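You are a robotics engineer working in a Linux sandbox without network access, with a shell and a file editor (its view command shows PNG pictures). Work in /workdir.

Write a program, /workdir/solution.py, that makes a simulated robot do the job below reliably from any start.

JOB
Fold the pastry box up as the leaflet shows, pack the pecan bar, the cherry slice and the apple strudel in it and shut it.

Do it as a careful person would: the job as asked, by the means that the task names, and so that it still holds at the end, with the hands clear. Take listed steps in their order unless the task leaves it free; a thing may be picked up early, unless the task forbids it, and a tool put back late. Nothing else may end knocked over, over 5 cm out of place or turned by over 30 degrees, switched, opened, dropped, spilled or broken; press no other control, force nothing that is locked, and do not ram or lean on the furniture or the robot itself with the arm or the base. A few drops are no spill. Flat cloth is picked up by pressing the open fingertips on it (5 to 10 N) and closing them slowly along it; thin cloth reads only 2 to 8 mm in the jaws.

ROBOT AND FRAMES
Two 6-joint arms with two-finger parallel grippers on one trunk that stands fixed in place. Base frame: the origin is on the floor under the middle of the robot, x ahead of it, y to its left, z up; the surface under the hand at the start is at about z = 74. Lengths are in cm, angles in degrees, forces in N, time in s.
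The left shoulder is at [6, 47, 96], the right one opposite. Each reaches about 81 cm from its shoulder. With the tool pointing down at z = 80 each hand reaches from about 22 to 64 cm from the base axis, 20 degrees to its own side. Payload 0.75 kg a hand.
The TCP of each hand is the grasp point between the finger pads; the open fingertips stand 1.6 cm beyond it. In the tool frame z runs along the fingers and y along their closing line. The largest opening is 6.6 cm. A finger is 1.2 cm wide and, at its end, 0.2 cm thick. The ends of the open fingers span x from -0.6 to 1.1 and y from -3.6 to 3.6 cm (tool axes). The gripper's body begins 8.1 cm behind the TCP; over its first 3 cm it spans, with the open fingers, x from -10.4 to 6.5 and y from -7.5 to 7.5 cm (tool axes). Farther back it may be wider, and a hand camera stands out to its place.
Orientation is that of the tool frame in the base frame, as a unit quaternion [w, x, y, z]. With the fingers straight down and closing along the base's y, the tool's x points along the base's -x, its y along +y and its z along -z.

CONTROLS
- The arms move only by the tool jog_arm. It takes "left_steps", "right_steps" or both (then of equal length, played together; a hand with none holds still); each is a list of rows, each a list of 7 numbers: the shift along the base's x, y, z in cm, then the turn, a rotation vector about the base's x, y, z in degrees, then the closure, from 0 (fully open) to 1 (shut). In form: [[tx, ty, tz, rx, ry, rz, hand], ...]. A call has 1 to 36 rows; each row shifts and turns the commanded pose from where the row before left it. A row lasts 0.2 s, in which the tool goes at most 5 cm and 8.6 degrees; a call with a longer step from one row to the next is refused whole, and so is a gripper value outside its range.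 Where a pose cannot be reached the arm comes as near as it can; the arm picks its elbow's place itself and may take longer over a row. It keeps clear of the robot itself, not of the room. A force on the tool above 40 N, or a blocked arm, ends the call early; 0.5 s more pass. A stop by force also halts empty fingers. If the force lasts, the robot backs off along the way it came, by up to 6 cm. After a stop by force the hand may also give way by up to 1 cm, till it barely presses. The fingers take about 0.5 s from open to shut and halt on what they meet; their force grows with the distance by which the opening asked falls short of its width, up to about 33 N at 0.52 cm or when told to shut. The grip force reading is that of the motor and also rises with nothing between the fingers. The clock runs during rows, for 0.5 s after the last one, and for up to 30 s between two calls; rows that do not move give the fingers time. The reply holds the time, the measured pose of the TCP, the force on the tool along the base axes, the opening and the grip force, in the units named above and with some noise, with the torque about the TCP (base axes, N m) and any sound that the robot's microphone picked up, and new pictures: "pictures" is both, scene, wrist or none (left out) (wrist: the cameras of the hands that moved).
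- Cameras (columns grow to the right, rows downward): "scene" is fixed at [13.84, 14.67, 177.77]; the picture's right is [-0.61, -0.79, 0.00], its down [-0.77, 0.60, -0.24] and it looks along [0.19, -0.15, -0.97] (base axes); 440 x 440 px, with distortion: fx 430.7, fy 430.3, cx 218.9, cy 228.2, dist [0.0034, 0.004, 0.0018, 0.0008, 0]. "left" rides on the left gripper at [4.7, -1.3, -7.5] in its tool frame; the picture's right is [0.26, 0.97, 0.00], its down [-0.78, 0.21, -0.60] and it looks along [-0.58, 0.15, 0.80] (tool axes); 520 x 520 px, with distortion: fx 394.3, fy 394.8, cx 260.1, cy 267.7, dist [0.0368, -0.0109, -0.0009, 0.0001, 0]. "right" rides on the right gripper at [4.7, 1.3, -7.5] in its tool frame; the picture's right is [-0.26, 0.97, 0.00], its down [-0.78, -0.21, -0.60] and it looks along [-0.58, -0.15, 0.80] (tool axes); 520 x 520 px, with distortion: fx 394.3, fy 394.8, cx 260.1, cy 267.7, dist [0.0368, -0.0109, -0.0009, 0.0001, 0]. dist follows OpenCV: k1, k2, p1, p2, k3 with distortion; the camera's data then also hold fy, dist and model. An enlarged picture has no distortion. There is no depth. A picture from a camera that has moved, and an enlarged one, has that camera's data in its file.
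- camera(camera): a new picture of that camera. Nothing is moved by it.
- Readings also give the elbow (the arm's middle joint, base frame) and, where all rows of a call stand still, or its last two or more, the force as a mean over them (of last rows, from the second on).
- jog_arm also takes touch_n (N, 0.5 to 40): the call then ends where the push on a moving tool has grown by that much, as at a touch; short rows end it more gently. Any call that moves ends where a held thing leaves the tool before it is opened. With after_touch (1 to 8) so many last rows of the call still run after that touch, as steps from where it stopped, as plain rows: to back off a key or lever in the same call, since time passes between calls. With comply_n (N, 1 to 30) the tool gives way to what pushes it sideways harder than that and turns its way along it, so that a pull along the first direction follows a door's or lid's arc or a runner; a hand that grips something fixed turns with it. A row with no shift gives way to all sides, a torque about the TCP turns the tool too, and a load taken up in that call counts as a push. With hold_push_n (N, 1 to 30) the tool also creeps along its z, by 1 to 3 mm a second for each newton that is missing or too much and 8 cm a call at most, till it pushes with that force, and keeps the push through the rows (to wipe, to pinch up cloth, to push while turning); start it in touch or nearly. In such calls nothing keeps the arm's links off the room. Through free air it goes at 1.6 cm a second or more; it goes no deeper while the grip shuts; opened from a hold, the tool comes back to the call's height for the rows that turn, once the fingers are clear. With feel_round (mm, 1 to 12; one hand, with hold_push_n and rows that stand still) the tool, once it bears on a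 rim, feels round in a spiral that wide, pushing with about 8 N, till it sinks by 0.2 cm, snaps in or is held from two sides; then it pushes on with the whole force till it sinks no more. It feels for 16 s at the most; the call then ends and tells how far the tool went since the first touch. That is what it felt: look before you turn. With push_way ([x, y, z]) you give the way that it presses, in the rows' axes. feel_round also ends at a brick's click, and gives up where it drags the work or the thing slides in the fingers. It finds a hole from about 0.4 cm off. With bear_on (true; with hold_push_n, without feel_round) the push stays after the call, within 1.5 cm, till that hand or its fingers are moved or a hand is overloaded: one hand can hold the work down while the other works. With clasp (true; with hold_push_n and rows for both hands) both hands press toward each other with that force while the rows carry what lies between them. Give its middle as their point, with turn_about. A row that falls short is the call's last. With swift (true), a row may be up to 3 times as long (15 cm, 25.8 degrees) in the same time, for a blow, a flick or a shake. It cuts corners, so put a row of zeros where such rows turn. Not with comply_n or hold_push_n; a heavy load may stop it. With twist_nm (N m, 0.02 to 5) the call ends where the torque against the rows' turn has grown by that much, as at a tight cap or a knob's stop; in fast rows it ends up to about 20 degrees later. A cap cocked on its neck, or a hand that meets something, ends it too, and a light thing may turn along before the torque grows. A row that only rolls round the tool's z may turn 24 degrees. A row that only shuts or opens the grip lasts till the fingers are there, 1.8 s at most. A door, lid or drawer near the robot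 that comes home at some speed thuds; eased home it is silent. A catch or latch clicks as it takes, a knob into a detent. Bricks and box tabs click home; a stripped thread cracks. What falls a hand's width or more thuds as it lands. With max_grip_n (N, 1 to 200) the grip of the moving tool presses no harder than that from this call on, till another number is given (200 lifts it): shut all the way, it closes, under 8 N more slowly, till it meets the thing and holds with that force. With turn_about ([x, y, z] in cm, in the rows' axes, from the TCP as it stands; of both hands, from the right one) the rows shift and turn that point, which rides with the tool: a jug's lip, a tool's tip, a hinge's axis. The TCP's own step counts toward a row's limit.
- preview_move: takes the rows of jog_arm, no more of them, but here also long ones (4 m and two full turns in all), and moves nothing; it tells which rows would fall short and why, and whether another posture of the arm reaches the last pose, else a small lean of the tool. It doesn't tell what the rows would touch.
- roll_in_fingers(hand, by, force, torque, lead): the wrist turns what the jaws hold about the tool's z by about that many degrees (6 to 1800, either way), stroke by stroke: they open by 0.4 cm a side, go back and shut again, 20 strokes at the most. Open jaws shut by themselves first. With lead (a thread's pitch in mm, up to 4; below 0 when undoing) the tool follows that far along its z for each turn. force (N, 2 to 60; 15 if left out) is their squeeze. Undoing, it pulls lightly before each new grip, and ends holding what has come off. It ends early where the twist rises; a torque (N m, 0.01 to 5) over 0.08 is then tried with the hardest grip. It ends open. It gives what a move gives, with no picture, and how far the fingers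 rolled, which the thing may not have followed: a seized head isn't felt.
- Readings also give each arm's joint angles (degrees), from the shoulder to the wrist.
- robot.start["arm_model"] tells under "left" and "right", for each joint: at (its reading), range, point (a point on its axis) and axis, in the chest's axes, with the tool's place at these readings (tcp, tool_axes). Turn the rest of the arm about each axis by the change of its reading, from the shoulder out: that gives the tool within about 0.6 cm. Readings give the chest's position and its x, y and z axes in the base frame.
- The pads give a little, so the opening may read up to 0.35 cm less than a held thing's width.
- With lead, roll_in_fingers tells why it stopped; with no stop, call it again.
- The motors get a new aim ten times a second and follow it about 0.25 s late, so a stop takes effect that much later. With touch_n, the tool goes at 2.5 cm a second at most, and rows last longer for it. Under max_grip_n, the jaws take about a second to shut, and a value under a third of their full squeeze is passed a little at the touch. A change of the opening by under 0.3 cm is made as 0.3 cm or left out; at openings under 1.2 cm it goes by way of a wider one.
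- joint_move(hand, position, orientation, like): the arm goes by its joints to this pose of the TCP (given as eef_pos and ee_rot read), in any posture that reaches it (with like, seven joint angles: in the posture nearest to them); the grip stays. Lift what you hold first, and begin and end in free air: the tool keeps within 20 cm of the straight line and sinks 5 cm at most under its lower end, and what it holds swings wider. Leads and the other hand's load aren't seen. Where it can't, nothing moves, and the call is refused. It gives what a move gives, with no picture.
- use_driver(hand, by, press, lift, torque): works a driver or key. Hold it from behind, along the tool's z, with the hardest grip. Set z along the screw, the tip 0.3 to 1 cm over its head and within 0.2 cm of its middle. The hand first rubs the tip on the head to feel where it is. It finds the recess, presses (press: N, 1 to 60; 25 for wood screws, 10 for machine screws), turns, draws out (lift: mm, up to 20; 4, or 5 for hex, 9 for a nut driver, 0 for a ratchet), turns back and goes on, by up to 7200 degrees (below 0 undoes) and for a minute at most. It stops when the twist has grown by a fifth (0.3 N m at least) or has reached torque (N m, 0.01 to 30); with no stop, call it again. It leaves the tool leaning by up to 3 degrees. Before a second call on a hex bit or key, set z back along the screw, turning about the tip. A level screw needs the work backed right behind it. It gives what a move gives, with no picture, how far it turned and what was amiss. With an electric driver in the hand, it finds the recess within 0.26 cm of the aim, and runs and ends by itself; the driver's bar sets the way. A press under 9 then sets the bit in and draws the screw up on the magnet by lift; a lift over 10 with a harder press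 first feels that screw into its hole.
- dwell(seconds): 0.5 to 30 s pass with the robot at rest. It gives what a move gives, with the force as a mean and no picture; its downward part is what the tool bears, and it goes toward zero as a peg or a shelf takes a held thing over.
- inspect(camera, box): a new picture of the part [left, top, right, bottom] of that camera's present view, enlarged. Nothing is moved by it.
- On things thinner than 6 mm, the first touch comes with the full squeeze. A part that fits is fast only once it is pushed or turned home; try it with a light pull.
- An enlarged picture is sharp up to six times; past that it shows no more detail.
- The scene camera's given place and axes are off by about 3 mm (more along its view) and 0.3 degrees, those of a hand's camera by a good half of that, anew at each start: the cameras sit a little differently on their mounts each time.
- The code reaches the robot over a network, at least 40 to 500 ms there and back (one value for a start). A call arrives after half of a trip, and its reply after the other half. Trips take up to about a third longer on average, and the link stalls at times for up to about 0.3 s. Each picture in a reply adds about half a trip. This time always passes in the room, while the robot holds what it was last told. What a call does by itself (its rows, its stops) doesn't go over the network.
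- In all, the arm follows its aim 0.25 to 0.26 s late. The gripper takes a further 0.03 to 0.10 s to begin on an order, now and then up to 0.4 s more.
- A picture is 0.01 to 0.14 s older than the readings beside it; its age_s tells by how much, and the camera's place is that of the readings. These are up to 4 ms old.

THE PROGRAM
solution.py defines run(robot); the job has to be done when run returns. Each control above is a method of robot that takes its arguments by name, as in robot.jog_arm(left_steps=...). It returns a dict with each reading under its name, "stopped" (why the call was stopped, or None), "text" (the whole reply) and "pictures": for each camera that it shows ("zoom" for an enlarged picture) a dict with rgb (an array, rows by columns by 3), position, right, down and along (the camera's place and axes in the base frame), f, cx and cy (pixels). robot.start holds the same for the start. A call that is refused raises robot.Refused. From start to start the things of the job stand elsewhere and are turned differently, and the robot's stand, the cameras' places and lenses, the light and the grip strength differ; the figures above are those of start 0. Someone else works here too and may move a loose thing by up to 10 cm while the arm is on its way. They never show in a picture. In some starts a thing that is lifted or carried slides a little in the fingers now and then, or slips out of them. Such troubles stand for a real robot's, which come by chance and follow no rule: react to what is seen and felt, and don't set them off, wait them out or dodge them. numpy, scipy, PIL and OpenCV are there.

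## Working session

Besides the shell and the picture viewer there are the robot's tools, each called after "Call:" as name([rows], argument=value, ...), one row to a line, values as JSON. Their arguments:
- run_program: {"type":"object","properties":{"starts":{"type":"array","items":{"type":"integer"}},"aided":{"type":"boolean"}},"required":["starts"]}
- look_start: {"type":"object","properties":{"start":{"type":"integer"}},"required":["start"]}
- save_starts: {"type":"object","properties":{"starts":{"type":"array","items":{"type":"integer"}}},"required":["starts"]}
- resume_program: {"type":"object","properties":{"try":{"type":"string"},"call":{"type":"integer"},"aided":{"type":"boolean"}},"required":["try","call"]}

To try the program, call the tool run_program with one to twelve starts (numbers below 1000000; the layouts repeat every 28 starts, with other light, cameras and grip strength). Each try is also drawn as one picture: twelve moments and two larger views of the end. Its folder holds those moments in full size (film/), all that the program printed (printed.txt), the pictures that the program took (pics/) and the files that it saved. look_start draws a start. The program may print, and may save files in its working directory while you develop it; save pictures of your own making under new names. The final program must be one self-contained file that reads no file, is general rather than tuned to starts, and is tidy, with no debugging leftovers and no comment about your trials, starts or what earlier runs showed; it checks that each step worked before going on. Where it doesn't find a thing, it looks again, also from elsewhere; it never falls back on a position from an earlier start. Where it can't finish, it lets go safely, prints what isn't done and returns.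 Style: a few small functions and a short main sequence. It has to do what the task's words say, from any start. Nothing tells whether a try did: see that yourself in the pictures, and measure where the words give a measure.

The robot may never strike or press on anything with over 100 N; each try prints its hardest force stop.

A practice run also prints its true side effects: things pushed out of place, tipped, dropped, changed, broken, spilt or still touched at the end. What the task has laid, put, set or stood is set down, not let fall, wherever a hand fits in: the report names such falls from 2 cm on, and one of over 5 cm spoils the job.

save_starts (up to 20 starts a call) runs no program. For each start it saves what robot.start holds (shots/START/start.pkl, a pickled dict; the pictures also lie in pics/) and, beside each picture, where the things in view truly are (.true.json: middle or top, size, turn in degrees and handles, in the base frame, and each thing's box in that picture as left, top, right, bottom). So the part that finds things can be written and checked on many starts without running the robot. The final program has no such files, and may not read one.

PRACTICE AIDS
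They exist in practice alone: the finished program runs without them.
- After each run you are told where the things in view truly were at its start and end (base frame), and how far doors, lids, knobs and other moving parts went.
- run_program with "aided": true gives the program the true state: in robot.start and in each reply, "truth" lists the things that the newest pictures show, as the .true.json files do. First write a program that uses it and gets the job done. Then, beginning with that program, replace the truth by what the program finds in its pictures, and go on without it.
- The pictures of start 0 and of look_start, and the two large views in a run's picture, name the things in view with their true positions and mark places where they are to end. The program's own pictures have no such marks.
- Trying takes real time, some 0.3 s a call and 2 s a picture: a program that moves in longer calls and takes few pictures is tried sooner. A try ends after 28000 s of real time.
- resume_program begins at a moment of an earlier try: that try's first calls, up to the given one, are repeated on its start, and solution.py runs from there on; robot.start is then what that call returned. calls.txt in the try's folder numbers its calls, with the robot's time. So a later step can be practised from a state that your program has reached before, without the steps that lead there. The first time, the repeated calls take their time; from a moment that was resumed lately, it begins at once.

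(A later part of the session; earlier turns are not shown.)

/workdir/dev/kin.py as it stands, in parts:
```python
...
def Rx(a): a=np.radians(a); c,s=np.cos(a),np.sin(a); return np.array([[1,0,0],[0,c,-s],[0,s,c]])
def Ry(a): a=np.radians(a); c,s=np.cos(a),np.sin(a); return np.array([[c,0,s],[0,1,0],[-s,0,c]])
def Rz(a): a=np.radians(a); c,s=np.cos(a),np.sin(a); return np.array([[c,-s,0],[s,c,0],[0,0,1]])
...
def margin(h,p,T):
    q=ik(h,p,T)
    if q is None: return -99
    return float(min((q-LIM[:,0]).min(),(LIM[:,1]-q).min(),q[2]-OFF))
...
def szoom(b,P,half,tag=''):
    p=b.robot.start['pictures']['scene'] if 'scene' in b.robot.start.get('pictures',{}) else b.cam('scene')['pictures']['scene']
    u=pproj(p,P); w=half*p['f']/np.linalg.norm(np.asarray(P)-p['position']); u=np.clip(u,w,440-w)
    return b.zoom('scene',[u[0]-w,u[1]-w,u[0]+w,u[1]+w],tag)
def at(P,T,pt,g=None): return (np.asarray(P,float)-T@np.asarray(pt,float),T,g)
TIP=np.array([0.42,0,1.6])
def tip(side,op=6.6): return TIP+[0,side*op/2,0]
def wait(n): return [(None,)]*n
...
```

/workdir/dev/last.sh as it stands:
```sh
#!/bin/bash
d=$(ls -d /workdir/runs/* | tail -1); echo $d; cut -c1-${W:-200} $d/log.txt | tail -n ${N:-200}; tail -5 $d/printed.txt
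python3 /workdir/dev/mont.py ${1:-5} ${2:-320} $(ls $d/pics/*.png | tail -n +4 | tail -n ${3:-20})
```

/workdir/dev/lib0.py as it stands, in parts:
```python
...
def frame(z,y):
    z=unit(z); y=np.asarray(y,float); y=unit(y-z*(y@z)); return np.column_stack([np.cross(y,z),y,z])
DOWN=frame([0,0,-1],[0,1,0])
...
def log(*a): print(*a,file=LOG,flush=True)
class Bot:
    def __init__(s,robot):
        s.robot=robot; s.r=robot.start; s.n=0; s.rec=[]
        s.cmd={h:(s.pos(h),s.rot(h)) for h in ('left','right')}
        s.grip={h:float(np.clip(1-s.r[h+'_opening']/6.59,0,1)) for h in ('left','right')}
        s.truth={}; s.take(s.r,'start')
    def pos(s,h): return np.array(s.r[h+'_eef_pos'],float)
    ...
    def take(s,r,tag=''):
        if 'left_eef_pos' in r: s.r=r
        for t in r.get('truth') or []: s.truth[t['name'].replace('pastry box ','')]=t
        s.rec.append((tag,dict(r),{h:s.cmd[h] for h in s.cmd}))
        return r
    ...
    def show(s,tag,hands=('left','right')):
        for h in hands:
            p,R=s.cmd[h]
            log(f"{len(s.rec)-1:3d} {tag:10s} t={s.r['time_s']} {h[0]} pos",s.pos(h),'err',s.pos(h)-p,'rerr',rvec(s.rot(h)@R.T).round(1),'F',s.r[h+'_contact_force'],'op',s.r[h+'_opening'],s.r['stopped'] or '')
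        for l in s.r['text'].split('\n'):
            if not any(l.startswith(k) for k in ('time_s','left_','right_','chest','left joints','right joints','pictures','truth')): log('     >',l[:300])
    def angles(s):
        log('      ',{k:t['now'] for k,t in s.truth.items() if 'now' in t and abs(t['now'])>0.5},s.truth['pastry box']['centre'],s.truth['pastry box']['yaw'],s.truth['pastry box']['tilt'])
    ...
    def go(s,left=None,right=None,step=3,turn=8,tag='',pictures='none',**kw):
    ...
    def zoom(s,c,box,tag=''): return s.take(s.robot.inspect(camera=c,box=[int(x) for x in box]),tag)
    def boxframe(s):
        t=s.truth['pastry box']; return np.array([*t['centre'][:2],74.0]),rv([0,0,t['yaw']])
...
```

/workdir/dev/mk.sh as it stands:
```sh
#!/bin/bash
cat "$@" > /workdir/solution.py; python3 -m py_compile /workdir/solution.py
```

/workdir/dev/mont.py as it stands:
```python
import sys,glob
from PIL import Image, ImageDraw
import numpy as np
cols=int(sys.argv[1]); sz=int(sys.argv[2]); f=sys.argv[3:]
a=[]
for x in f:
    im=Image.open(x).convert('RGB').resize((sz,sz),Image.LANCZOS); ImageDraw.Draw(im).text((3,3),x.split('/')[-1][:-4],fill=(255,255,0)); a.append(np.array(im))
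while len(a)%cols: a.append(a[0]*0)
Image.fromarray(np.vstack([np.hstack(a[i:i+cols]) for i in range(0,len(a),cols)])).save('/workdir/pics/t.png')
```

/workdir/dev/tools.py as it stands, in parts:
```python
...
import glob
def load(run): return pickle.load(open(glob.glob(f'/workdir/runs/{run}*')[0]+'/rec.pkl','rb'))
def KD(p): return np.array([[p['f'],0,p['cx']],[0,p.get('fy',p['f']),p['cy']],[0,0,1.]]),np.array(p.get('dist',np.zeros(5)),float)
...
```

Call:
run_program(starts=[26], aided=true)

```text
start 26: the program ran to its end; ended at 39 s after 18 calls; force stops 0; side effects: bake box is still touched; picture: runs/011_start26/film.png
truly, at the start (base frame, cm): pastry box middle [46.4, 1.3, 74.1], turned 0.0 degrees; pecan bar middle [56.6, -30.7, 75.6], turned 162.0 degrees; pastry box inside top [46.4, 1.5, 74.3], turned 0.0 degrees; cherry slice middle [49.5, -28.5, 75.5], turned 162.0 degrees; apple strudel middle [42.4, -26.4, 75.8], turned 160.0 degrees; pastry box left side middle [35.7, 1.3, 74.1], turned to 0.0 degrees (shut 90.0, open 0.0); pastry box left back ear middle [35.8, 12.4, 74.1], turned to 0.0 degrees (shut 90.0, open 0.0); pastry box back wall middle [46.4, 12.5, 74.1], turned to -0.0 degrees (shut 90.0, open 0.0); pastry box left front ear middle [35.8, -10.1, 74.1], turned to -0.0 degrees (shut 90.0, open 0.0); pastry box left lid wing middle [36.7, 23.5, 74.1], turned to 0.0 degrees (shut 90.0, open 0.0); pastry box front wall middle [46.4, -9.8, 74.1], turned to -0.0 degrees (shut 90.0, open 0.0); baking tray middle [49.5, -28.5, 74.5], turned 163.0 degrees; pastry box wall top middle [46.4, -12.4, 74.1], turned to -0.0 degrees (shut 90.0, open 0.0); pastry box lid middle [46.4, 23.2, 74.1], turned to 0.0 degrees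 (shut 90.0, open 0.0); pastry box right side middle [57.1, 1.3, 74.1], turned to 0.0 degrees (shut 90.0, open 0.0); pastry box inner wall middle [46.4, -15.0, 74.1], turned to -0.0 degrees (shut 90.0, open 0.0)
truly, at the end (base frame, cm): pastry box middle [47.0, 1.7, 74.1], turned -2.0 degrees; pecan bar middle [56.6, -30.7, 75.6], turned 162.0 degrees; pastry box inside top [47.1, 1.8, 74.3], turned -2.0 degrees; cherry slice middle [49.5, -28.5, 75.5], turned 162.0 degrees; apple strudel middle [42.4, -26.4, 75.8], turned 160.0 degrees; pastry box front wall middle [46.7, -9.5, 74.2], turned to 0.0 degrees (shut 90.0, open 0.0); pastry box wall top middle [46.6, -12.1, 74.2], turned to -0.0 degrees (shut 90.0, open 0.0); pastry box inner wall middle [46.5, -14.6, 74.2], turned to -0.0 degrees (shut 90.0, open 0.0); pastry box right front ear middle [57.3, -10.1, 74.2], turned to 0.0 degrees (shut 90.0, open 0.0); pastry box left side middle [36.4, 2.0, 74.1], turned to -0.0 degrees (shut 90.0, open 0.0); pastry box right side middle [57.7, 1.3, 74.2], turned to 0.0 degrees (shut 90.0, open 0.0); pastry box left front ear middle [36.0, -9.4, 74.2], turned to 0.0 degrees (shut 90.0, open 0.0); pastry box left back ear middle [36.8, 13.1, 74.2], turned to 0.0 degrees (shut 90.0, open 0.0); pastry box back wall middle [47.4, 12.8, 74.1], turned to -0.0 degrees (shut 90.0, open 0.0); pastry box right back ear middle [58.0, 12.4, 74.2], turned to 0.0 degrees (shut 90.0, open 0.0); pastry box left lid wing middle [38.1, 24.1, 74.2], turned to 0.0 degrees (shut 90.0, open 0.0)
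truly, parts that move: pastry box left side turns from 90 (shut) to 0 (open) degrees: 0 at the start, 0 to 0.1 on the way, -0 at the end; pastry box left back ear turns from 90 (shut) to 0 (open) degrees: 0 at the start, 0 to 0 on the way, 0 at the end; pastry box back wall turns from 90 (shut) to 0 (open) degrees: -0 at the start, -0 to -0 on the way, -0 at the end; pastry box left front ear turns from 90 (shut) to 0 (open) degrees: -0 at the start, -0 to -0 on the way, 0 at the end; pastry box left lid wing turns from 90 (shut) to 0 (open) degrees: 0 at the start, 0 to 0 on the way, 0 at the end; pastry box front wall turns from 90 (shut) to 0 (open) degrees: -0 at the start, -0 to -0 on the way, 0 at the end; pastry box wall top turns from 90 (shut) to 0 (open) degrees: -0 at the start, -0 to -0 on the way, -0 at the end; pastry box lid turns from 90 (shut) to 0 (open) degrees: 0 at the start, 0 to 0 on the way, 0 at the end
```

```bash
/workdir/dev/last.sh 4 340
```

```text
/workdir/runs/011_start26
  1 above      t=3.6 l pos [33.95  6.08 81.27] err [-0.    0.2   0.64] rerr [-0.   1.6  0.2] F [0.9, -1.5, 2.8] op 6.6 
  1 above      t=3.6 r pos [48.32 -6.72 79.28] err [-0.71 -0.58 -0.27] rerr [-0.3  0.7  0.1] F [-7.6, -6.2, 3.7] op 0.0 
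  2 down       t=6.8 l pos [33.86  6.18 76.71] err [-0.09  0.3   0.68] rerr [ 0.   1.6 -0.2] F [-0.3, 0.3, 3.3] op 6.6 
  2 down       t=6.8 r pos [48.77 -6.36 76.55] err [0.24 0.28 1.2 ] rerr [ 1.3 -1.   0.2] F [1.5, 0.5, 12.3] op 0.0 
       {} [46.6, 1.7, 74.1] 0.0 0
  3 slide      t=9.8 l pos [34.94  5.57 76.63] err [-1.51 -0.31  0.6 ] rerr [ 0.4  1.9 -2. ] F [-9.9, 8.1, 7.8] op 6.6 
       {} [46.6, 1.7, 74.1] 0.0 0
  4 slide      t=10.9 l pos [35.54  5.5  76.62] err [-1.41 -0.38  0.59] rerr [ 0.2  1.9 -1.7] F [-8.4, 8.6, 7.6] op 6.6 
       {} [46.6, 1.7, 74.1] 0.0 0
  5 slide      t=12.1 l pos [36.1   5.47 76.64] err [-1.35 -0.41  0.61] rerr [ 0.   1.8 -1.6] F [-8.1, 7.9, 6.5] op 6.6 
       {} [46.6, 1.7, 74.1] 0.0 0
  6 slide      t=13.2 l pos [36.28  5.44 76.64] err [-1.67 -0.44  0.61] rerr [ 0.3  2.  -1.9] F [-10.5, 10.5, 8.4] op 6.6 
       {} [46.6, 1.7, 74.1] 0.0 0
  7 lift       t=14.7 l pos [36.83  6.06 76.67] err [-1.12  0.18 -0.56] rerr [ 1.   2.3 -0.9] F [-4.0, 3.3, -3.2] op 6.6 
       {} [47.0, 1.7, 74.1] -2.0 0
  8 lift       t=16.2 l pos [37.1   6.35 76.92] err [-0.95  0.47 -1.11] rerr [ 1.5  2.7 -0.7] F [-0.4, -1.0, -6.8] op 6.6 
       {} [47.0, 1.7, 74.1] -2.0 0
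  9 lift       t=17.7 l pos [37.49  6.56 77.56] err [-0.66  0.68 -1.17] rerr [ 1.6  2.6 -0.5] F [-0.3, -0.9, -6.2] op 6.6 
       {} [47.0, 1.7, 74.1] -2.0 0
 10 lift       t=19.1 l pos [37.78  6.62 78.18] err [-0.67  0.74 -1.25] rerr [ 1.6  2.6 -0.5] F [0.6, -1.6, -6.2] op 6.6 
       {} [47.0, 1.7, 74.1] -2.0 0
 11 lift       t=20.8 l pos [38.47  6.52 78.86] err [-0.68  0.64 -1.17] rerr [ 1.5  2.6 -0.4] F [0.1, -0.6, -6.4] op 6.6 
       {} [47.0, 1.7, 74.1] -2.0 0
 12 lift       t=22.6 l pos [39.99  6.41 79.98] err [-0.46  0.53 -0.55] rerr [ 0.8  2.2 -0.4] F [-2.9, 4.4, -2.3] op 6.6 
       {} [47.0, 1.7, 74.1] -2.0 0
 13 lift       t=24.5 l pos [41.62  6.18 80.75] err [-0.33  0.3   0.22] rerr [ 0.2  1.7 -0.5] F [-5.2, 8.8, 2.0] op 6.6 
       {} [47.0, 1.7, 74.1] -2.0 0
 14 lift       t=26.1 l pos [42.5   6.17 80.87] err [-0.45  0.29  0.34] rerr [ 0.2  1.7 -0.5] F [-6.8, 8.3, 1.2] op 6.6 
       {} [47.0, 1.7, 74.1] -2.0 0
 16 off        t=28.0 l pos [38.    6.11 84.16] err [ 0.05  0.23 -0.87] rerr [ 1.1  2.1 -0.4] F [6.7, -9.5, -4.9] op 6.6 
       {} [47.0, 1.7, 74.1] -2.0 0
       {} [47.0, 1.7, 74.1] -2.0 0
```

View /workdir/pics/t.png

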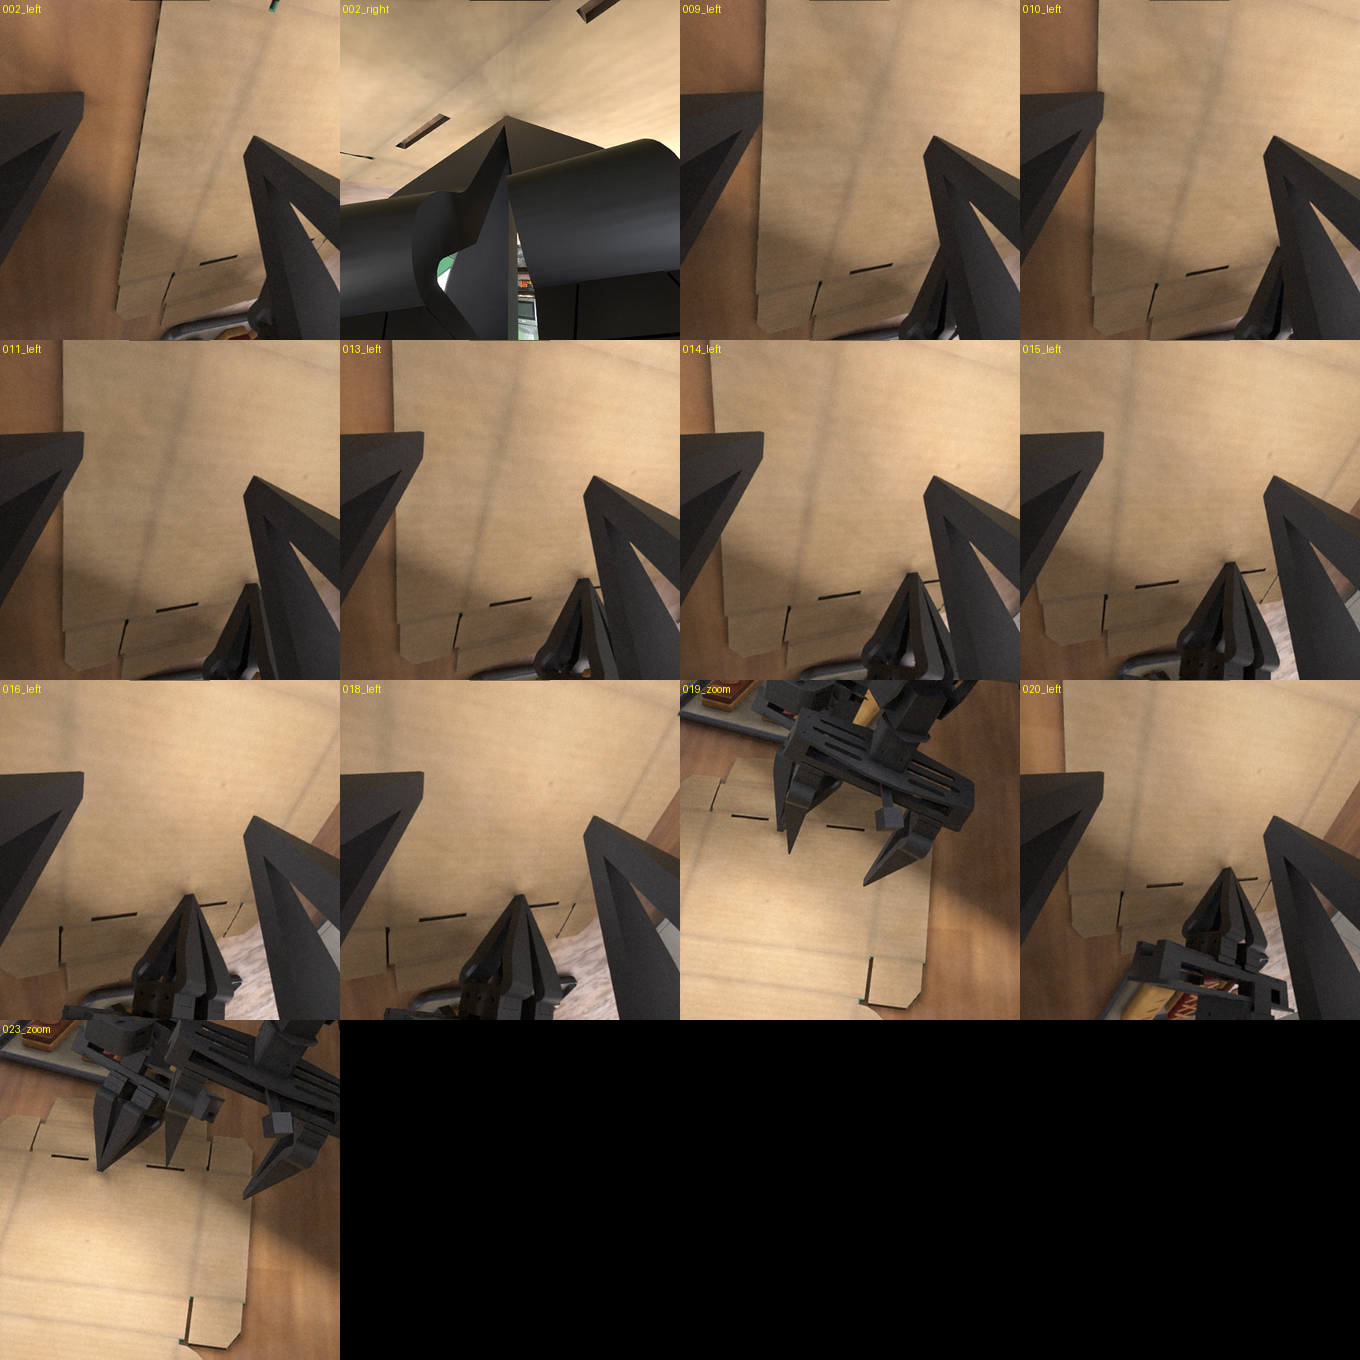

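```bash
cd /workdir/dev; cat > e2.py <<'E'
def main(b):
    c,R=b.boxframe(); W=lambda x,y,z: c+R@[x,y,z]
    Tr=Rz(62)@Ry(-35)@DOWN
    Tl=Ry(-25)@frame([0,0,-1],[1,0,0])
    log(margin('right',*at(W(6,-1,0),Tr,TIP)[:2]),margin('left',*at(W(-15,0,0),Tl,tip(-1))[:2]))
    b.go(left=[at(W(-15,0,4),Tl,tip(-1))],right=[at(W(6,-1,4),Tr,TIP,1)],tag='above')
    b.go(left=[at(W(-15,0,-0.5),Tl,tip(-1))]+wait(2),right=[at(W(6,-1,1),Tr,TIP,1),at(W(5.5,-1.7,-0.5),Tr,TIP,1)]+wait(2),step=0.5,tag='down',pictures='wrist');b.angles()
    p,T=b.cmd['left']
    for x in (3,3.5,4,4.5):
        b.go(left=[(p+[x,0,0],T)],step=0.25,tag='slide'); b.angles()
    p,T=b.cmd['left']
    for d in ([0,0,0.6],[0,0,1.2],[0.1,0,2],[0.2,0,2.7],[0.5,0,3.4],[1.2,0,4],[2.5,0,4.5],[4,0,4.5]):
        b.go(left=[(p+d,T)],step=0.3,tag='lift',pictures='wrist'); b.angles()
    szoom(b,W(-5,0,3),15)
    b.go(left=[(p+[2,0,4.5],T),(p+[0,0,9],T)],tag='off',pictures='wrist'); b.angles()
    b.take(b.robot.dwell(seconds=10)); b.angles()
    szoom(b,W(-5,0,3),15)
E
./mk.sh lib0.py kin.py e2.py
```

```text
(no output)
```

Call:
run_program(starts=[26], aided=true)

```text
start 26: the program ran to its end; ended at 39 s after 18 calls; force stops 0; side effects: bake box is still touched; picture: runs/012_start26/film.png
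truly, at the start (base frame, cm): pastry box middle [46.4, 1.3, 74.1], turned 0.0 degrees; pecan bar middle [56.6, -30.7, 75.6], turned 162.0 degrees; pastry box inside top [46.4, 1.5, 74.3], turned 0.0 degrees; cherry slice middle [49.5, -28.5, 75.5], turned 162.0 degrees; apple strudel middle [42.4, -26.4, 75.8], turned 160.0 degrees; pastry box left side middle [35.7, 1.3, 74.1], turned to 0.0 degrees (shut 90.0, open 0.0); pastry box left back ear middle [35.8, 12.4, 74.1], turned to 0.0 degrees (shut 90.0, open 0.0); pastry box back wall middle [46.4, 12.5, 74.1], turned to -0.0 degrees (shut 90.0, open 0.0); pastry box left front ear middle [35.8, -10.1, 74.1], turned to -0.0 degrees (shut 90.0, open 0.0); pastry box left lid wing middle [36.7, 23.5, 74.1], turned to 0.0 degrees (shut 90.0, open 0.0); pastry box front wall middle [46.4, -9.8, 74.1], turned to -0.0 degrees (shut 90.0, open 0.0); baking tray middle [49.5, -28.5, 74.5], turned 163.0 degrees; pastry box wall top middle [46.4, -12.4, 74.1], turned to -0.0 degrees (shut 90.0, open 0.0); pastry box lid middle [46.4, 23.2, 74.1], turned to 0.0 degrees (shut 90.0, open 0.0); pastry box right side middle [57.1, 1.3, 74.1], turned to 0.0 degrees (shut 90.0, open 0.0); pastry box inner wall middle [46.4, -15.0, 74.1], turned to -0.0 degrees (shut 90.0, open 0.0)
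truly, at the end (base frame, cm): pastry box middle [48.1, 0.9, 74.1], turned -1.0 degrees; pecan bar middle [56.6, -30.7, 75.6], turned 162.0 degrees; pastry box inside top [48.1, 1.0, 74.3], turned -1.0 degrees; cherry slice middle [49.5, -28.5, 75.5], turned 162.0 degrees; apple strudel middle [42.4, -26.4, 75.8], turned 160.0 degrees; pastry box right side middle [58.8, 0.6, 74.2], turned to 0.0 degrees (shut 90.0, open 0.0); pastry box left side middle [37.5, 1.1, 74.2], turned to 1.1 degrees (shut 90.0, open 0.0); pastry box front wall middle [47.9, -10.3, 74.2], turned to 0.1 degrees (shut 90.0, open 0.0); pastry box right front ear middle [58.5, -10.8, 74.2], turned to 0.0 degrees (shut 90.0, open 0.0); pastry box wall top middle [47.8, -12.9, 74.2], turned to 0.0 degrees (shut 90.0, open 0.0); pastry box back wall middle [48.4, 12.0, 74.1], turned to 0.0 degrees (shut 90.0, open 0.0); pastry box right back ear middle [59.0, 11.7, 74.2], turned to 0.0 degrees (shut 90.0, open 0.0); pastry box left front ear middle [37.2, -10.3, 74.2], turned to 0.0 degrees (shut 90.0, open 0.0); pastry box left back ear middle [37.7, 12.2, 74.2], turned to 0.0 degrees (shut 90.0, open 0.0); pastry box inner wall middle [47.7, -15.5, 74.2], turned to -0.0 degrees (shut 90.0, open 0.0); pastry box lid middle [48.6, 22.7, 74.1], turned to -0.0 degrees (shut 90.0, open 0.0)
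truly, parts that move: pastry box left side turns from 90 (shut) to 0 (open) degrees: 0 at the start, 0 to 1.7 on the way, 1.1 at the end; pastry box left back ear turns from 90 (shut) to 0 (open) degrees: 0 at the start, 0 to 0 on the way, 0 at the end; pastry box back wall turns from 90 (shut) to 0 (open) degrees: -0 at the start, -0 to -0 on the way, 0 at the end; pastry box left front ear turns from 90 (shut) to 0 (open) degrees: -0 at the start, -0 to -0 on the way, 0 at the end; pastry box left lid wing turns from 90 (shut) to 0 (open) degrees: 0 at the start, 0 to 0 on the way, 0 at the end; pastry box front wall turns from 90 (shut) to 0 (open) degrees: -0 at the start, -0 to 0.1 on the way, 0.1 at the end; pastry box wall top turns from 90 (shut) to 0 (open) degrees: -0 at the start, -0 to -0 on the way, 0 at the end; pastry box lid turns from 90 (shut) to 0 (open) degrees: 0 at the start, 0 to 0 on the way, -0 at the end
```

```bash
/workdir/dev/last.sh 5 300
```

```text
/workdir/runs/012_start26
11.70412549706397 24.156723653599805
  1 above      t=4.0 l pos [33.76  1.11 81.52] err [0.05 0.23 0.68] rerr [-0.1  1.7  0.1] F [0.5, -1.2, 3.1] op 6.6 
  1 above      t=4.0 r pos [51.52 -0.89 78.99] err [-0.61 -0.68 -0.56] rerr [-0.1  0.9 -0. ] F [-9.9, -8.6, 3.7] op 0.0 
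  2 down       t=7.2 l pos [33.69  1.21 77.06] err [-0.02  0.33  0.72] rerr [-0.   1.5  0.1] F [0.6, -1.7, 3.1] op 6.6 
  2 down       t=7.2 r pos [52.1  -0.48 76.77] err [0.47 0.43 1.72] rerr [ 2.  -1.3  0.1] F [5.0, 4.2, 13.7] op 0.0 
       {} [46.8, 1.8, 74.1] 0.0 0
  3 slide      t=10.6 l pos [35.67  0.89 76.77] err [-1.04  0.01  0.43] rerr [ 0.5  1.8 -1.3] F [-7.6, 10.6, 6.3] op 6.6 
       {} [46.8, 1.8, 74.1] 0.0 0
  4 slide      t=11.7 l pos [36.25  0.92 76.76] err [-0.96  0.04  0.42] rerr [ 0.2  1.8 -0.9] F [-7.3, 11.2, 3.9] op 6.6 
       {} [46.8, 1.8, 74.1] 0.0 0
  5 slide      t=12.9 l pos [36.29  0.78 76.77] err [-1.42 -0.1   0.43] rerr [ 0.7  2.  -1.6] F [-9.0, 12.1, 6.3] op 6.6 
       {} [46.8, 1.7, 74.1] 0.0 0
  6 slide      t=14.0 l pos [36.39  0.58 76.77] err [-1.82 -0.3   0.43] rerr [ 0.6  2.  -1.8] F [-10.1, 12.5, 7.2] op 6.6 
       {} [46.9, 1.6, 74.1] 1.0 0
  7 lift       t=15.2 l pos [36.39  0.58 76.8 ] err [-1.82 -0.3  -0.14] rerr [ 0.4  2.2 -1.6] F [-7.3, 7.2, 0.6] op 6.6 
       {} [46.9, 1.6, 74.1] 1.0 0
  8 lift       t=16.4 l pos [36.41  0.67 76.92] err [-1.8  -0.21 -0.62] rerr [ 0.9  2.4 -1.4] F [-6.3, 4.0, -2.6] op 6.6 
       {'left side': 1.7} [46.9, 1.6, 74.1] 1.0 0
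  9 lift       t=17.9 l pos [36.39  0.91 76.97] err [-1.92  0.03 -1.37] rerr [ 1.7  2.8 -1.5] F [-4.2, 0.1, -4.3] op 6.6 
       {'left side': 1.6} [46.9, 1.6, 74.1] 1.0 0
 10 lift       t=19.4 l pos [37.99  1.93 77.51] err [-0.42  1.05 -1.53] rerr [1.9 2.7 0. ] F [0.8, -1.3, -6.1] op 6.6 
       {'left side': 1.1} [46.9, 1.6, 74.1] 1.0 0
 11 lift       t=20.8 l pos [37.99  1.9  77.92] err [-0.72  1.02 -1.82] rerr [ 2.2  2.8 -0.3] F [0.3, -1.3, -8.2] op 6.58 
       {'left side': 1.1} [46.9, 1.6, 74.1] 1.0 0
 12 lift       t=22.5 l pos [38.02  1.61 78.48] err [-1.39  0.73 -1.86] rerr [ 2.2  3.2 -0.4] F [-5.9, 5.8, -6.5] op 6.5 
       {'left side': 1.1} [47.0, 1.6, 74.1] 1.0 0
 13 lift       t=24.3 l pos [38.51  0.81 79.65] err [-2.2  -0.07 -1.19] rerr [ 1.6  3.1 -1.6] F [-11.0, 11.0, -3.2] op 6.5 
       {'left side': 1.1} [47.4, 1.2, 74.1] 1.0 0
 14 lift       t=26.2 l pos [39.28  0.16 80.2 ] err [-2.93 -0.72 -0.64] rerr [ 1.2  3.  -2.2] F [-16.2, 15.6, 0.1] op 6.45 
       {'left side': 1.1} [48.1, 0.8, 74.1] -1.0 0
 16 off        t=28.0 l pos [38.16  1.26 84.15] err [-0.05  0.38 -1.19] rerr [ 1.3  2.1 -0.4] F [6.5, -12.1, -4.2] op 6.6 
       {'left side': 1.1} [48.1, 0.8, 74.1] -1.0 0
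       {'left side': 1.1} [48.1, 0.9, 74.1] -1.0 0
```

```bash
cd /workdir/dev; cat > res.py <<'E'
import sys,pickle,glob,numpy as np
d=glob.glob(f'/workdir/runs/{sys.argv[1]}*')[0]; n=int(sys.argv[2])
rec=pickle.load(open(d+'/rec.pkl','rb')); 
try: off=int(open(d+'/off.txt').read())
except: off=0
tag,r,c=rec[n-off]
th={}
for _,rr,_ in rec[:n-off+1]:
    for t in rr.get('truth') or []: th[t['name'].replace('pastry box ','')]=t
t=[x for x in rec[0][1]['truth'] if x['name']=='pastry box'][0]
open('/workdir/dev/resume.py','w').write(f"RESUME={({h:(c[h][0].tolist(),c[h][1].tolist()) for h in c})!r}\nOFFSET={n}\n")
print(d,tag)
E
python3 - <<'E'
s=open('lib0.py').read()
s=s.replace("""        s.truth={}; s.take""","""        if 'RESUME' in globals():
            s.cmd={h:tuple(map(np.array,RESUME[h])) for h in RESUME}; open('off.txt','w').write(str(OFFSET))
        s.truth={}; s.take""")
s=s.replace("{len(s.rec)-1:3d}","{len(s.rec)-1+globals().get('OFFSET',0):3d}")
open('lib0.py','w').write(s)
E
python3 res.py 012 8
cat > e3.py <<'E'
def main(b):
    p,T=b.cmd['left']; p=p-[0,0,1.2]
    log(b.robot.start.keys())
    b.zoom('left',[80,110,180,210])
    b.go(left=[(p+[-3.5,0,1.2],T),(p+[-3.5,0,0],T)],step=0.3,tag='back'); b.angles(); b.zoom('left',[80,110,180,210])
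    for x in (-1,-0.3,0.3,1):
        b.go(left=[(p+[x,0,0],T)],step=0.25,tag='slide'); b.angles(); b.zoom('left',[80,110,180,210])
    for d in ([1,0,1.2],[1,0,2],[1.2,0,3],[1.5,0,3.6],[2.2,0,4],[3.5,0,4.5]):
        b.go(left=[(p+d,T)],step=0.5,tag='lift',pictures='wrist'); b.angles()
E
./mk.sh lib0.py kin.py resume.py e3.py
```

```text
/workdir/runs/012_start26 lift
```

Call:
resume_program(try="012_start26", call=8, aided=true)

```text
start 26: the program ran to its end; ended at 38 s after 17 calls; force stops 0; side effects: bake box is still touched; picture: runs/013_start26/film.png
truly, at the start (base frame, cm): pastry box middle [46.4, 1.3, 74.1], turned 0.0 degrees; pecan bar middle [56.6, -30.7, 75.6], turned 162.0 degrees; pastry box inside top [46.4, 1.5, 74.3], turned 0.0 degrees; cherry slice middle [49.5, -28.5, 75.5], turned 162.0 degrees; apple strudel middle [42.4, -26.4, 75.8], turned 160.0 degrees; pastry box left side middle [35.7, 1.3, 74.1], turned to 0.0 degrees (shut 90.0, open 0.0); pastry box left back ear middle [35.8, 12.4, 74.1], turned to 0.0 degrees (shut 90.0, open 0.0); pastry box back wall middle [46.4, 12.5, 74.1], turned to -0.0 degrees (shut 90.0, open 0.0); pastry box left front ear middle [35.8, -10.1, 74.1], turned to -0.0 degrees (shut 90.0, open 0.0); pastry box left lid wing middle [36.7, 23.5, 74.1], turned to 0.0 degrees (shut 90.0, open 0.0); pastry box front wall middle [46.4, -9.8, 74.1], turned to -0.0 degrees (shut 90.0, open 0.0); baking tray middle [49.5, -28.5, 74.5], turned 163.0 degrees; pastry box wall top middle [46.4, -12.4, 74.1], turned to -0.0 degrees (shut 90.0, open 0.0); pastry box lid middle [46.4, 23.2, 74.1], turned to 0.0 degrees (shut 90.0, open 0.0); pastry box right side middle [57.1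, 1.3, 74.1], turned to 0.0 degrees (shut 90.0, open 0.0); pastry box inner wall middle [46.4, -15.0, 74.1], turned to -0.0 degrees (shut 90.0, open 0.0)
truly, at the end (base frame, cm): pastry box middle [48.1, 0.9, 74.1], turned 0.0 degrees; pecan bar middle [56.6, -30.7, 75.6], turned 162.0 degrees; pastry box inside top [48.1, 1.1, 74.3], turned 0.0 degrees; cherry slice middle [49.5, -28.6, 75.5], turned 162.0 degrees; apple strudel middle [42.4, -26.4, 75.8], turned 160.0 degrees; pastry box left side middle [37.4, 1.0, 74.2], turned to 1.2 degrees (shut 90.0, open 0.0); pastry box right side middle [58.8, 0.9, 74.2], turned to 0.0 degrees (shut 90.0, open 0.0); pastry box front wall middle [48.0, -10.2, 74.2], turned to 0.1 degrees (shut 90.0, open 0.0); pastry box left front ear middle [37.4, -10.4, 74.2], turned to 0.0 degrees (shut 90.0, open 0.0); pastry box right front ear middle [58.7, -10.5, 74.2], turned to 0.0 degrees (shut 90.0, open 0.0); pastry box wall top middle [48.0, -12.8, 74.2], turned to 0.0 degrees (shut 90.0, open 0.0); pastry box back wall middle [48.2, 12.1, 74.1], turned to 0.0 degrees (shut 90.0, open 0.0); pastry box left back ear middle [37.5, 12.1, 74.2], turned to 0.0 degrees (shut 90.0, open 0.0); pastry box right back ear middle [58.8, 12.0, 74.2], turned to 0.0 degrees (shut 90.0, open 0.0); pastry box inner wall middle [48.0, -15.4, 74.2], turned to -0.0 degrees (shut 90.0, open 0.0); pastry box lid middle [48.2, 22.8, 74.1], turned to -0.0 degrees (shut 90.0, open 0.0)
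truly, parts that move: pastry box left side turns from 90 (shut) to 0 (open) degrees: 0 at the start, 0 to 1.7 on the way, 1.2 at the end; pastry box left back ear turns from 90 (shut) to 0 (open) degrees: 0 at the start, 0 to 0 on the way, 0 at the end; pastry box back wall turns from 90 (shut) to 0 (open) degrees: -0 at the start, -0 to -0 on the way, 0 at the end; pastry box left front ear turns from 90 (shut) to 0 (open) degrees: -0 at the start, -0 to -0 on the way, 0 at the end; pastry box left lid wing turns from 90 (shut) to 0 (open) degrees: 0 at the start, 0 to 0 on the way, 0 at the end; pastry box front wall turns from 90 (shut) to 0 (open) degrees: -0 at the start, -0 to 0.1 on the way, 0.1 at the end; pastry box wall top turns from 90 (shut) to 0 (open) degrees: -0 at the start, -0 to -0 on the way, 0 at the end; pastry box lid turns from 90 (shut) to 0 (open) degrees: 0 at the start, 0 to 0 on the way, -0 at the end
```

```bash
/workdir/dev/last.sh 6 280; ls /workdir/runs/013*/pics | head -30 | tr '\n' ' '; head -12 /workdir/runs/013*/calls.txt
```

```text
/workdir/runs/013_start26
dict_keys(['stopped', 'text', 'time_s', 'left_eef_pos', 'left_ee_rot', 'left_contact_force', 'left_torque', 'left_opening', 'left_grip_force', 'left_joint angles', 'left_elbow', 'right_eef_pos', 'righ
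 10 back       t=20.9 l pos [35.14  1.82 76.76] err [0.43 0.94 0.42] rerr [ 1.5  1.6 -0.3] F [1.4, -0.6, 8.8] op 6.58 
       {} [46.9, 1.6, 74.1] 1.0 0
 12 slide      t=23.9 l pos [36.28  0.94 76.78] err [-0.93  0.06  0.44] rerr [ 0.6  1.8 -1.4] F [-7.3, 11.4, 6.5] op 6.6 
       {} [46.9, 1.6, 74.1] 1.0 0
 14 slide      t=25.6 l pos [36.45  0.73 76.78] err [-1.46 -0.15  0.44] rerr [ 0.6  1.9 -1.8] F [-9.8, 13.5, 6.7] op 6.6 
       {} [46.9, 1.6, 74.1] 1.0 0
 16 slide      t=27.3 l pos [36.63  0.31 76.75] err [-1.88 -0.57  0.41] rerr [ 0.5  2.  -2.1] F [-11.2, 12.5, 8.6] op 6.6 
       {} [47.1, 1.4, 74.1] 2.0 0
 18 slide      t=29.0 l pos [36.78  0.09 76.76] err [-2.43 -0.79  0.42] rerr [ 0.5  2.2 -2.5] F [-13.9, 13.2, 9.9] op 6.6 
       {} [47.3, 1.3, 74.1] 2.0 0
 20 lift       t=30.7 l pos [36.79  0.19 76.76] err [-2.42 -0.69 -0.78] rerr [ 0.6  2.5 -1.9] F [-4.0, -0.7, -3.9] op 6.6 
       {} [47.3, 1.3, 74.1] 2.0 0
 21 lift       t=32.0 l pos [36.8   0.49 76.79] err [-2.41 -0.39 -1.55] rerr [ 1.3  2.9 -1.5] F [-3.6, -4.9, -6.5] op 6.6 
       {} [47.3, 1.3, 74.1] 2.0 0
 22 lift       t=33.5 l pos [38.29  1.48 77.62] err [-1.12  0.6  -1.72] rerr [ 2.1  2.9 -0.9] F [-2.3, 0.9, -7.4] op 6.55 
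       {'left side': 1.2} [47.4, 1.3, 74.1] 2.0 0
 23 lift       t=34.7 l pos [38.25  1.57 77.83] err [-1.46  0.69 -2.11] rerr [ 2.6  3.2 -1.1] F [-2.6, -0.8, -9.3] op 6.55 
       {'left side': 1.2} [47.4, 1.3, 74.1] 2.0 0
 24 lift       t=36.0 l pos [38.42  1.2  78.37] err [-1.99  0.32 -1.97] rerr [ 2.3  3.4 -1.2] F [-6.6, 5.3, -7.1] op 6.5 
       {'left side': 1.2} [47.5, 1.2, 74.1] 2.0 0
 25 lift       t=37.5 l pos [39.11  0.41 79.79] err [-2.6  -0.47 -1.05] rerr [ 1.6  3.3 -2.1] F [-11.8, 12.2, -3.7] op 6.47 
       {'left side': 1.2} [48.1, 0.9, 74.1] 0.0 0
011_left.json 011_left.png 012_zoom.json 012_zoom.png 015_zoom.json 015_zoom.png 017_zoom.json 017_zoom.png 019_zoom.json 019_zoom.png 022_zoom.json 022_zoom.png 024_zoom.json 024_zoom.png 025_left.json 025_left.png 026_left.json 026_left.png 028_left.json 028_left.png 029_left.json 029_left.png 030_left.json 030_left.png 031_left.json 031_left.png 1 4.0 s jog_arm
2 7.2 s jog_arm
3 10.6 s jog_arm
4 11.7 s jog_arm
5 12.9 s jog_arm
6 14.0 s jog_arm
7 15.2 s jog_arm
8 16.4 s jog_arm
9 16.8 s inspect
10 20.9 s jog_arm
11 21.1 s inspect
12 23.9 s jog_arm
```

View /workdir/pics/t.png

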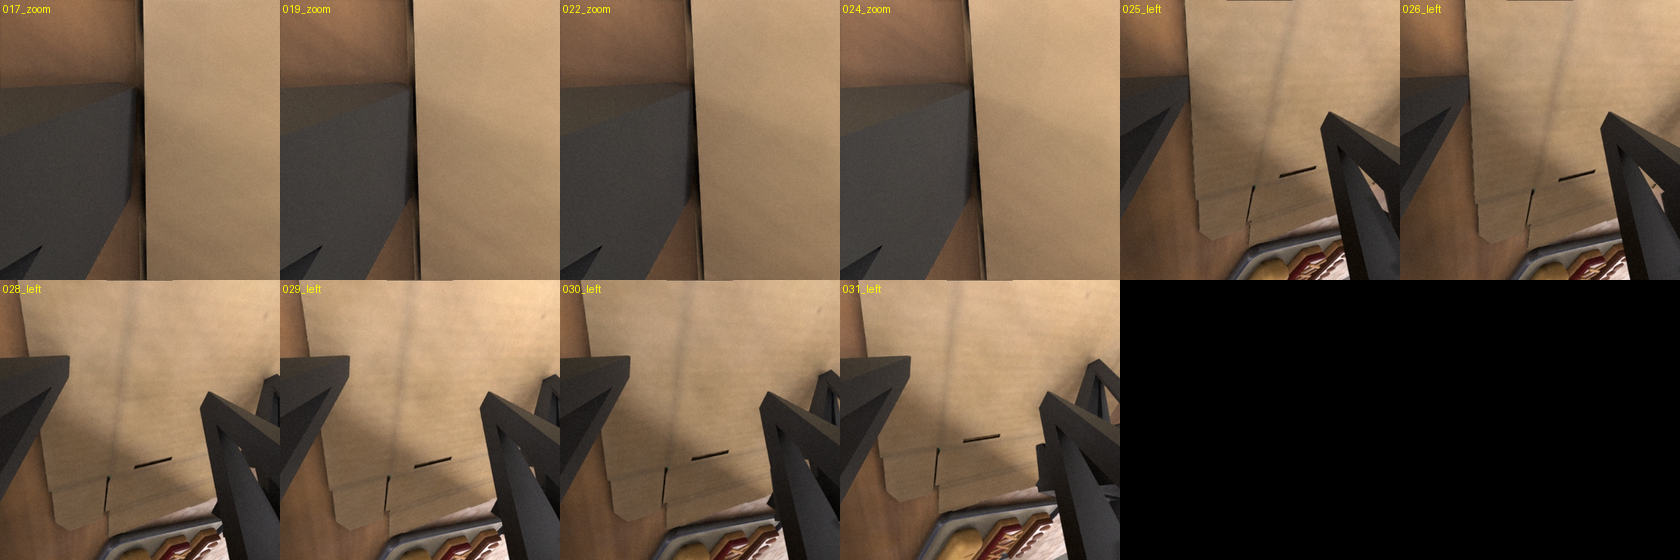

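```bash
cd /workdir/dev; cat > e2.py <<'E'
def main(b):
    c,R=b.boxframe(); W=lambda x,y,z: c+R@[x,y,z]
    Tr=Rz(62)@Ry(-32)@DOWN@Rz(90)
    b.go(right=[at(W(6,-1,4),Tr,TIP,1)],tag='above')
    b.go(right=[at(W(6,-1,1),Tr,TIP,1),at(W(5.3,-2.2,-0.7),Tr,TIP,1)]+wait(2),step=0.5,tag='down');b.angles()
    for tilt,roll,yaw,depth,step in ((10,0,0,1.8,1.5),(10,10,0,1.8,1.5),(10,-10,0,1.8,1.5),(25,10,15,1.8,1.5),(25,-10,-15,1.8,1.5),(25,10,-15,1.8,1.5),(45,0,0,1.8,1.5)):
        c,R=b.boxframe()
        T=Rz(yaw)@Rx(roll)@Ry(-tilt)@frame([0,0,-1],[1,0,0])
        log('variant',tilt,roll,yaw,depth,step)
        b.go(left=[at(W(-15,0,3),T,tip(-1))],tag='above')
        b.go(left=[at(W(-15,0,-0.5),T,tip(-1)),at(W(-12.9+depth,0,-0.5),T,tip(-1))],step=0.4,tag='slide'); b.angles(); b.zoom('left',[60,90,200,230])
        b.go(left=[at(W(-12.9+depth,0,3),T,tip(-1))],step=step,tag='lift',pictures='wrist'); b.angles()
        if b.truth['left side']['now']>8: break
E
./mk.sh lib0.py kin.py e2.py
```

```text
(no output)
```

Call:
run_program(starts=[26], aided=true)

```text
start 26: the program ran to its end; ended at 64 s after 30 calls; force stops 0; side effects: bake box is still touched; picture: runs/014_start26/film.png
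truly, at the start (base frame, cm): pastry box middle [46.4, 1.3, 74.1], turned 0.0 degrees; pecan bar middle [56.6, -30.7, 75.6], turned 162.0 degrees; pastry box inside top [46.4, 1.5, 74.3], turned 0.0 degrees; cherry slice middle [49.5, -28.5, 75.5], turned 162.0 degrees; apple strudel middle [42.4, -26.4, 75.8], turned 160.0 degrees; pastry box left side middle [35.7, 1.3, 74.1], turned to 0.0 degrees (shut 90.0, open 0.0); pastry box left back ear middle [35.8, 12.4, 74.1], turned to 0.0 degrees (shut 90.0, open 0.0); pastry box back wall middle [46.4, 12.5, 74.1], turned to -0.0 degrees (shut 90.0, open 0.0); pastry box left front ear middle [35.8, -10.1, 74.1], turned to -0.0 degrees (shut 90.0, open 0.0); pastry box left lid wing middle [36.7, 23.5, 74.1], turned to 0.0 degrees (shut 90.0, open 0.0); pastry box front wall middle [46.4, -9.8, 74.1], turned to -0.0 degrees (shut 90.0, open 0.0); baking tray middle [49.5, -28.5, 74.5], turned 163.0 degrees; pastry box wall top middle [46.4, -12.4, 74.1], turned to -0.0 degrees (shut 90.0, open 0.0); pastry box lid middle [46.4, 23.2, 74.1], turned to 0.0 degrees (shut 90.0, open 0.0); pastry box right side middle [57.1, 1.3, 74.1], turned to 0.0 degrees (shut 90.0, open 0.0); pastry box inner wall middle [46.4, -15.0, 74.1], turned to -0.0 degrees (shut 90.0, open 0.0)
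truly, at the end (base frame, cm): pastry box middle [47.0, 1.5, 74.1], turned -3.0 degrees; pecan bar middle [56.6, -30.7, 75.6], turned 162.0 degrees; pastry box inside top [47.0, 1.7, 74.3], turned -3.0 degrees; cherry slice middle [49.5, -28.5, 75.5], turned 162.0 degrees; apple strudel middle [42.4, -26.4, 75.8], turned 160.0 degrees; pastry box left side middle [36.4, 2.0, 74.1], turned to -0.0 degrees (shut 90.0, open 0.0); pastry box right side middle [57.7, 1.0, 74.2], turned to 0.0 degrees (shut 90.0, open 0.0); pastry box front wall middle [46.5, -9.7, 74.2], turned to 0.0 degrees (shut 90.0, open 0.0); pastry box right front ear middle [57.2, -10.4, 74.2], turned to 0.0 degrees (shut 90.0, open 0.0); pastry box left front ear middle [35.9, -9.5, 74.2], turned to 0.0 degrees (shut 90.0, open 0.0); pastry box wall top middle [46.4, -12.3, 74.2], turned to -0.0 degrees (shut 90.0, open 0.0); pastry box left back ear middle [36.9, 13.1, 74.2], turned to 0.0 degrees (shut 90.0, open 0.0); pastry box back wall middle [47.5, 12.6, 74.1], turned to 0.0 degrees (shut 90.0, open 0.0); pastry box right back ear middle [58.2, 12.1, 74.2], turned to 0.0 degrees (shut 90.0, open 0.0); pastry box inner wall middle [46.3, -14.8, 74.2], turned to -0.0 degrees (shut 90.0, open 0.0); pastry box left lid wing middle [38.4, 24.0, 74.2], turned to 0.0 degrees (shut 90.0, open 0.0)
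truly, parts that move: pastry box left side turns from 90 (shut) to 0 (open) degrees: 0 at the start, 0 to 0.4 on the way, -0 at the end; pastry box left back ear turns from 90 (shut) to 0 (open) degrees: 0 at the start, 0 to 0 on the way, 0 at the end; pastry box back wall turns from 90 (shut) to 0 (open) degrees: -0 at the start, -0 to -0 on the way, 0 at the end; pastry box left front ear turns from 90 (shut) to 0 (open) degrees: -0 at the start, -0 to -0 on the way, 0 at the end; pastry box left lid wing turns from 90 (shut) to 0 (open) degrees: 0 at the start, 0 to 0 on the way, 0 at the end; pastry box front wall turns from 90 (shut) to 0 (open) degrees: -0 at the start, -0 to -0 on the way, 0 at the end; pastry box wall top turns from 90 (shut) to 0 (open) degrees: -0 at the start, -0 to -0 on the way, -0 at the end; pastry box lid turns from 90 (shut) to 0 (open) degrees: 0 at the start, 0 to 0 on the way, -0 at the end
```

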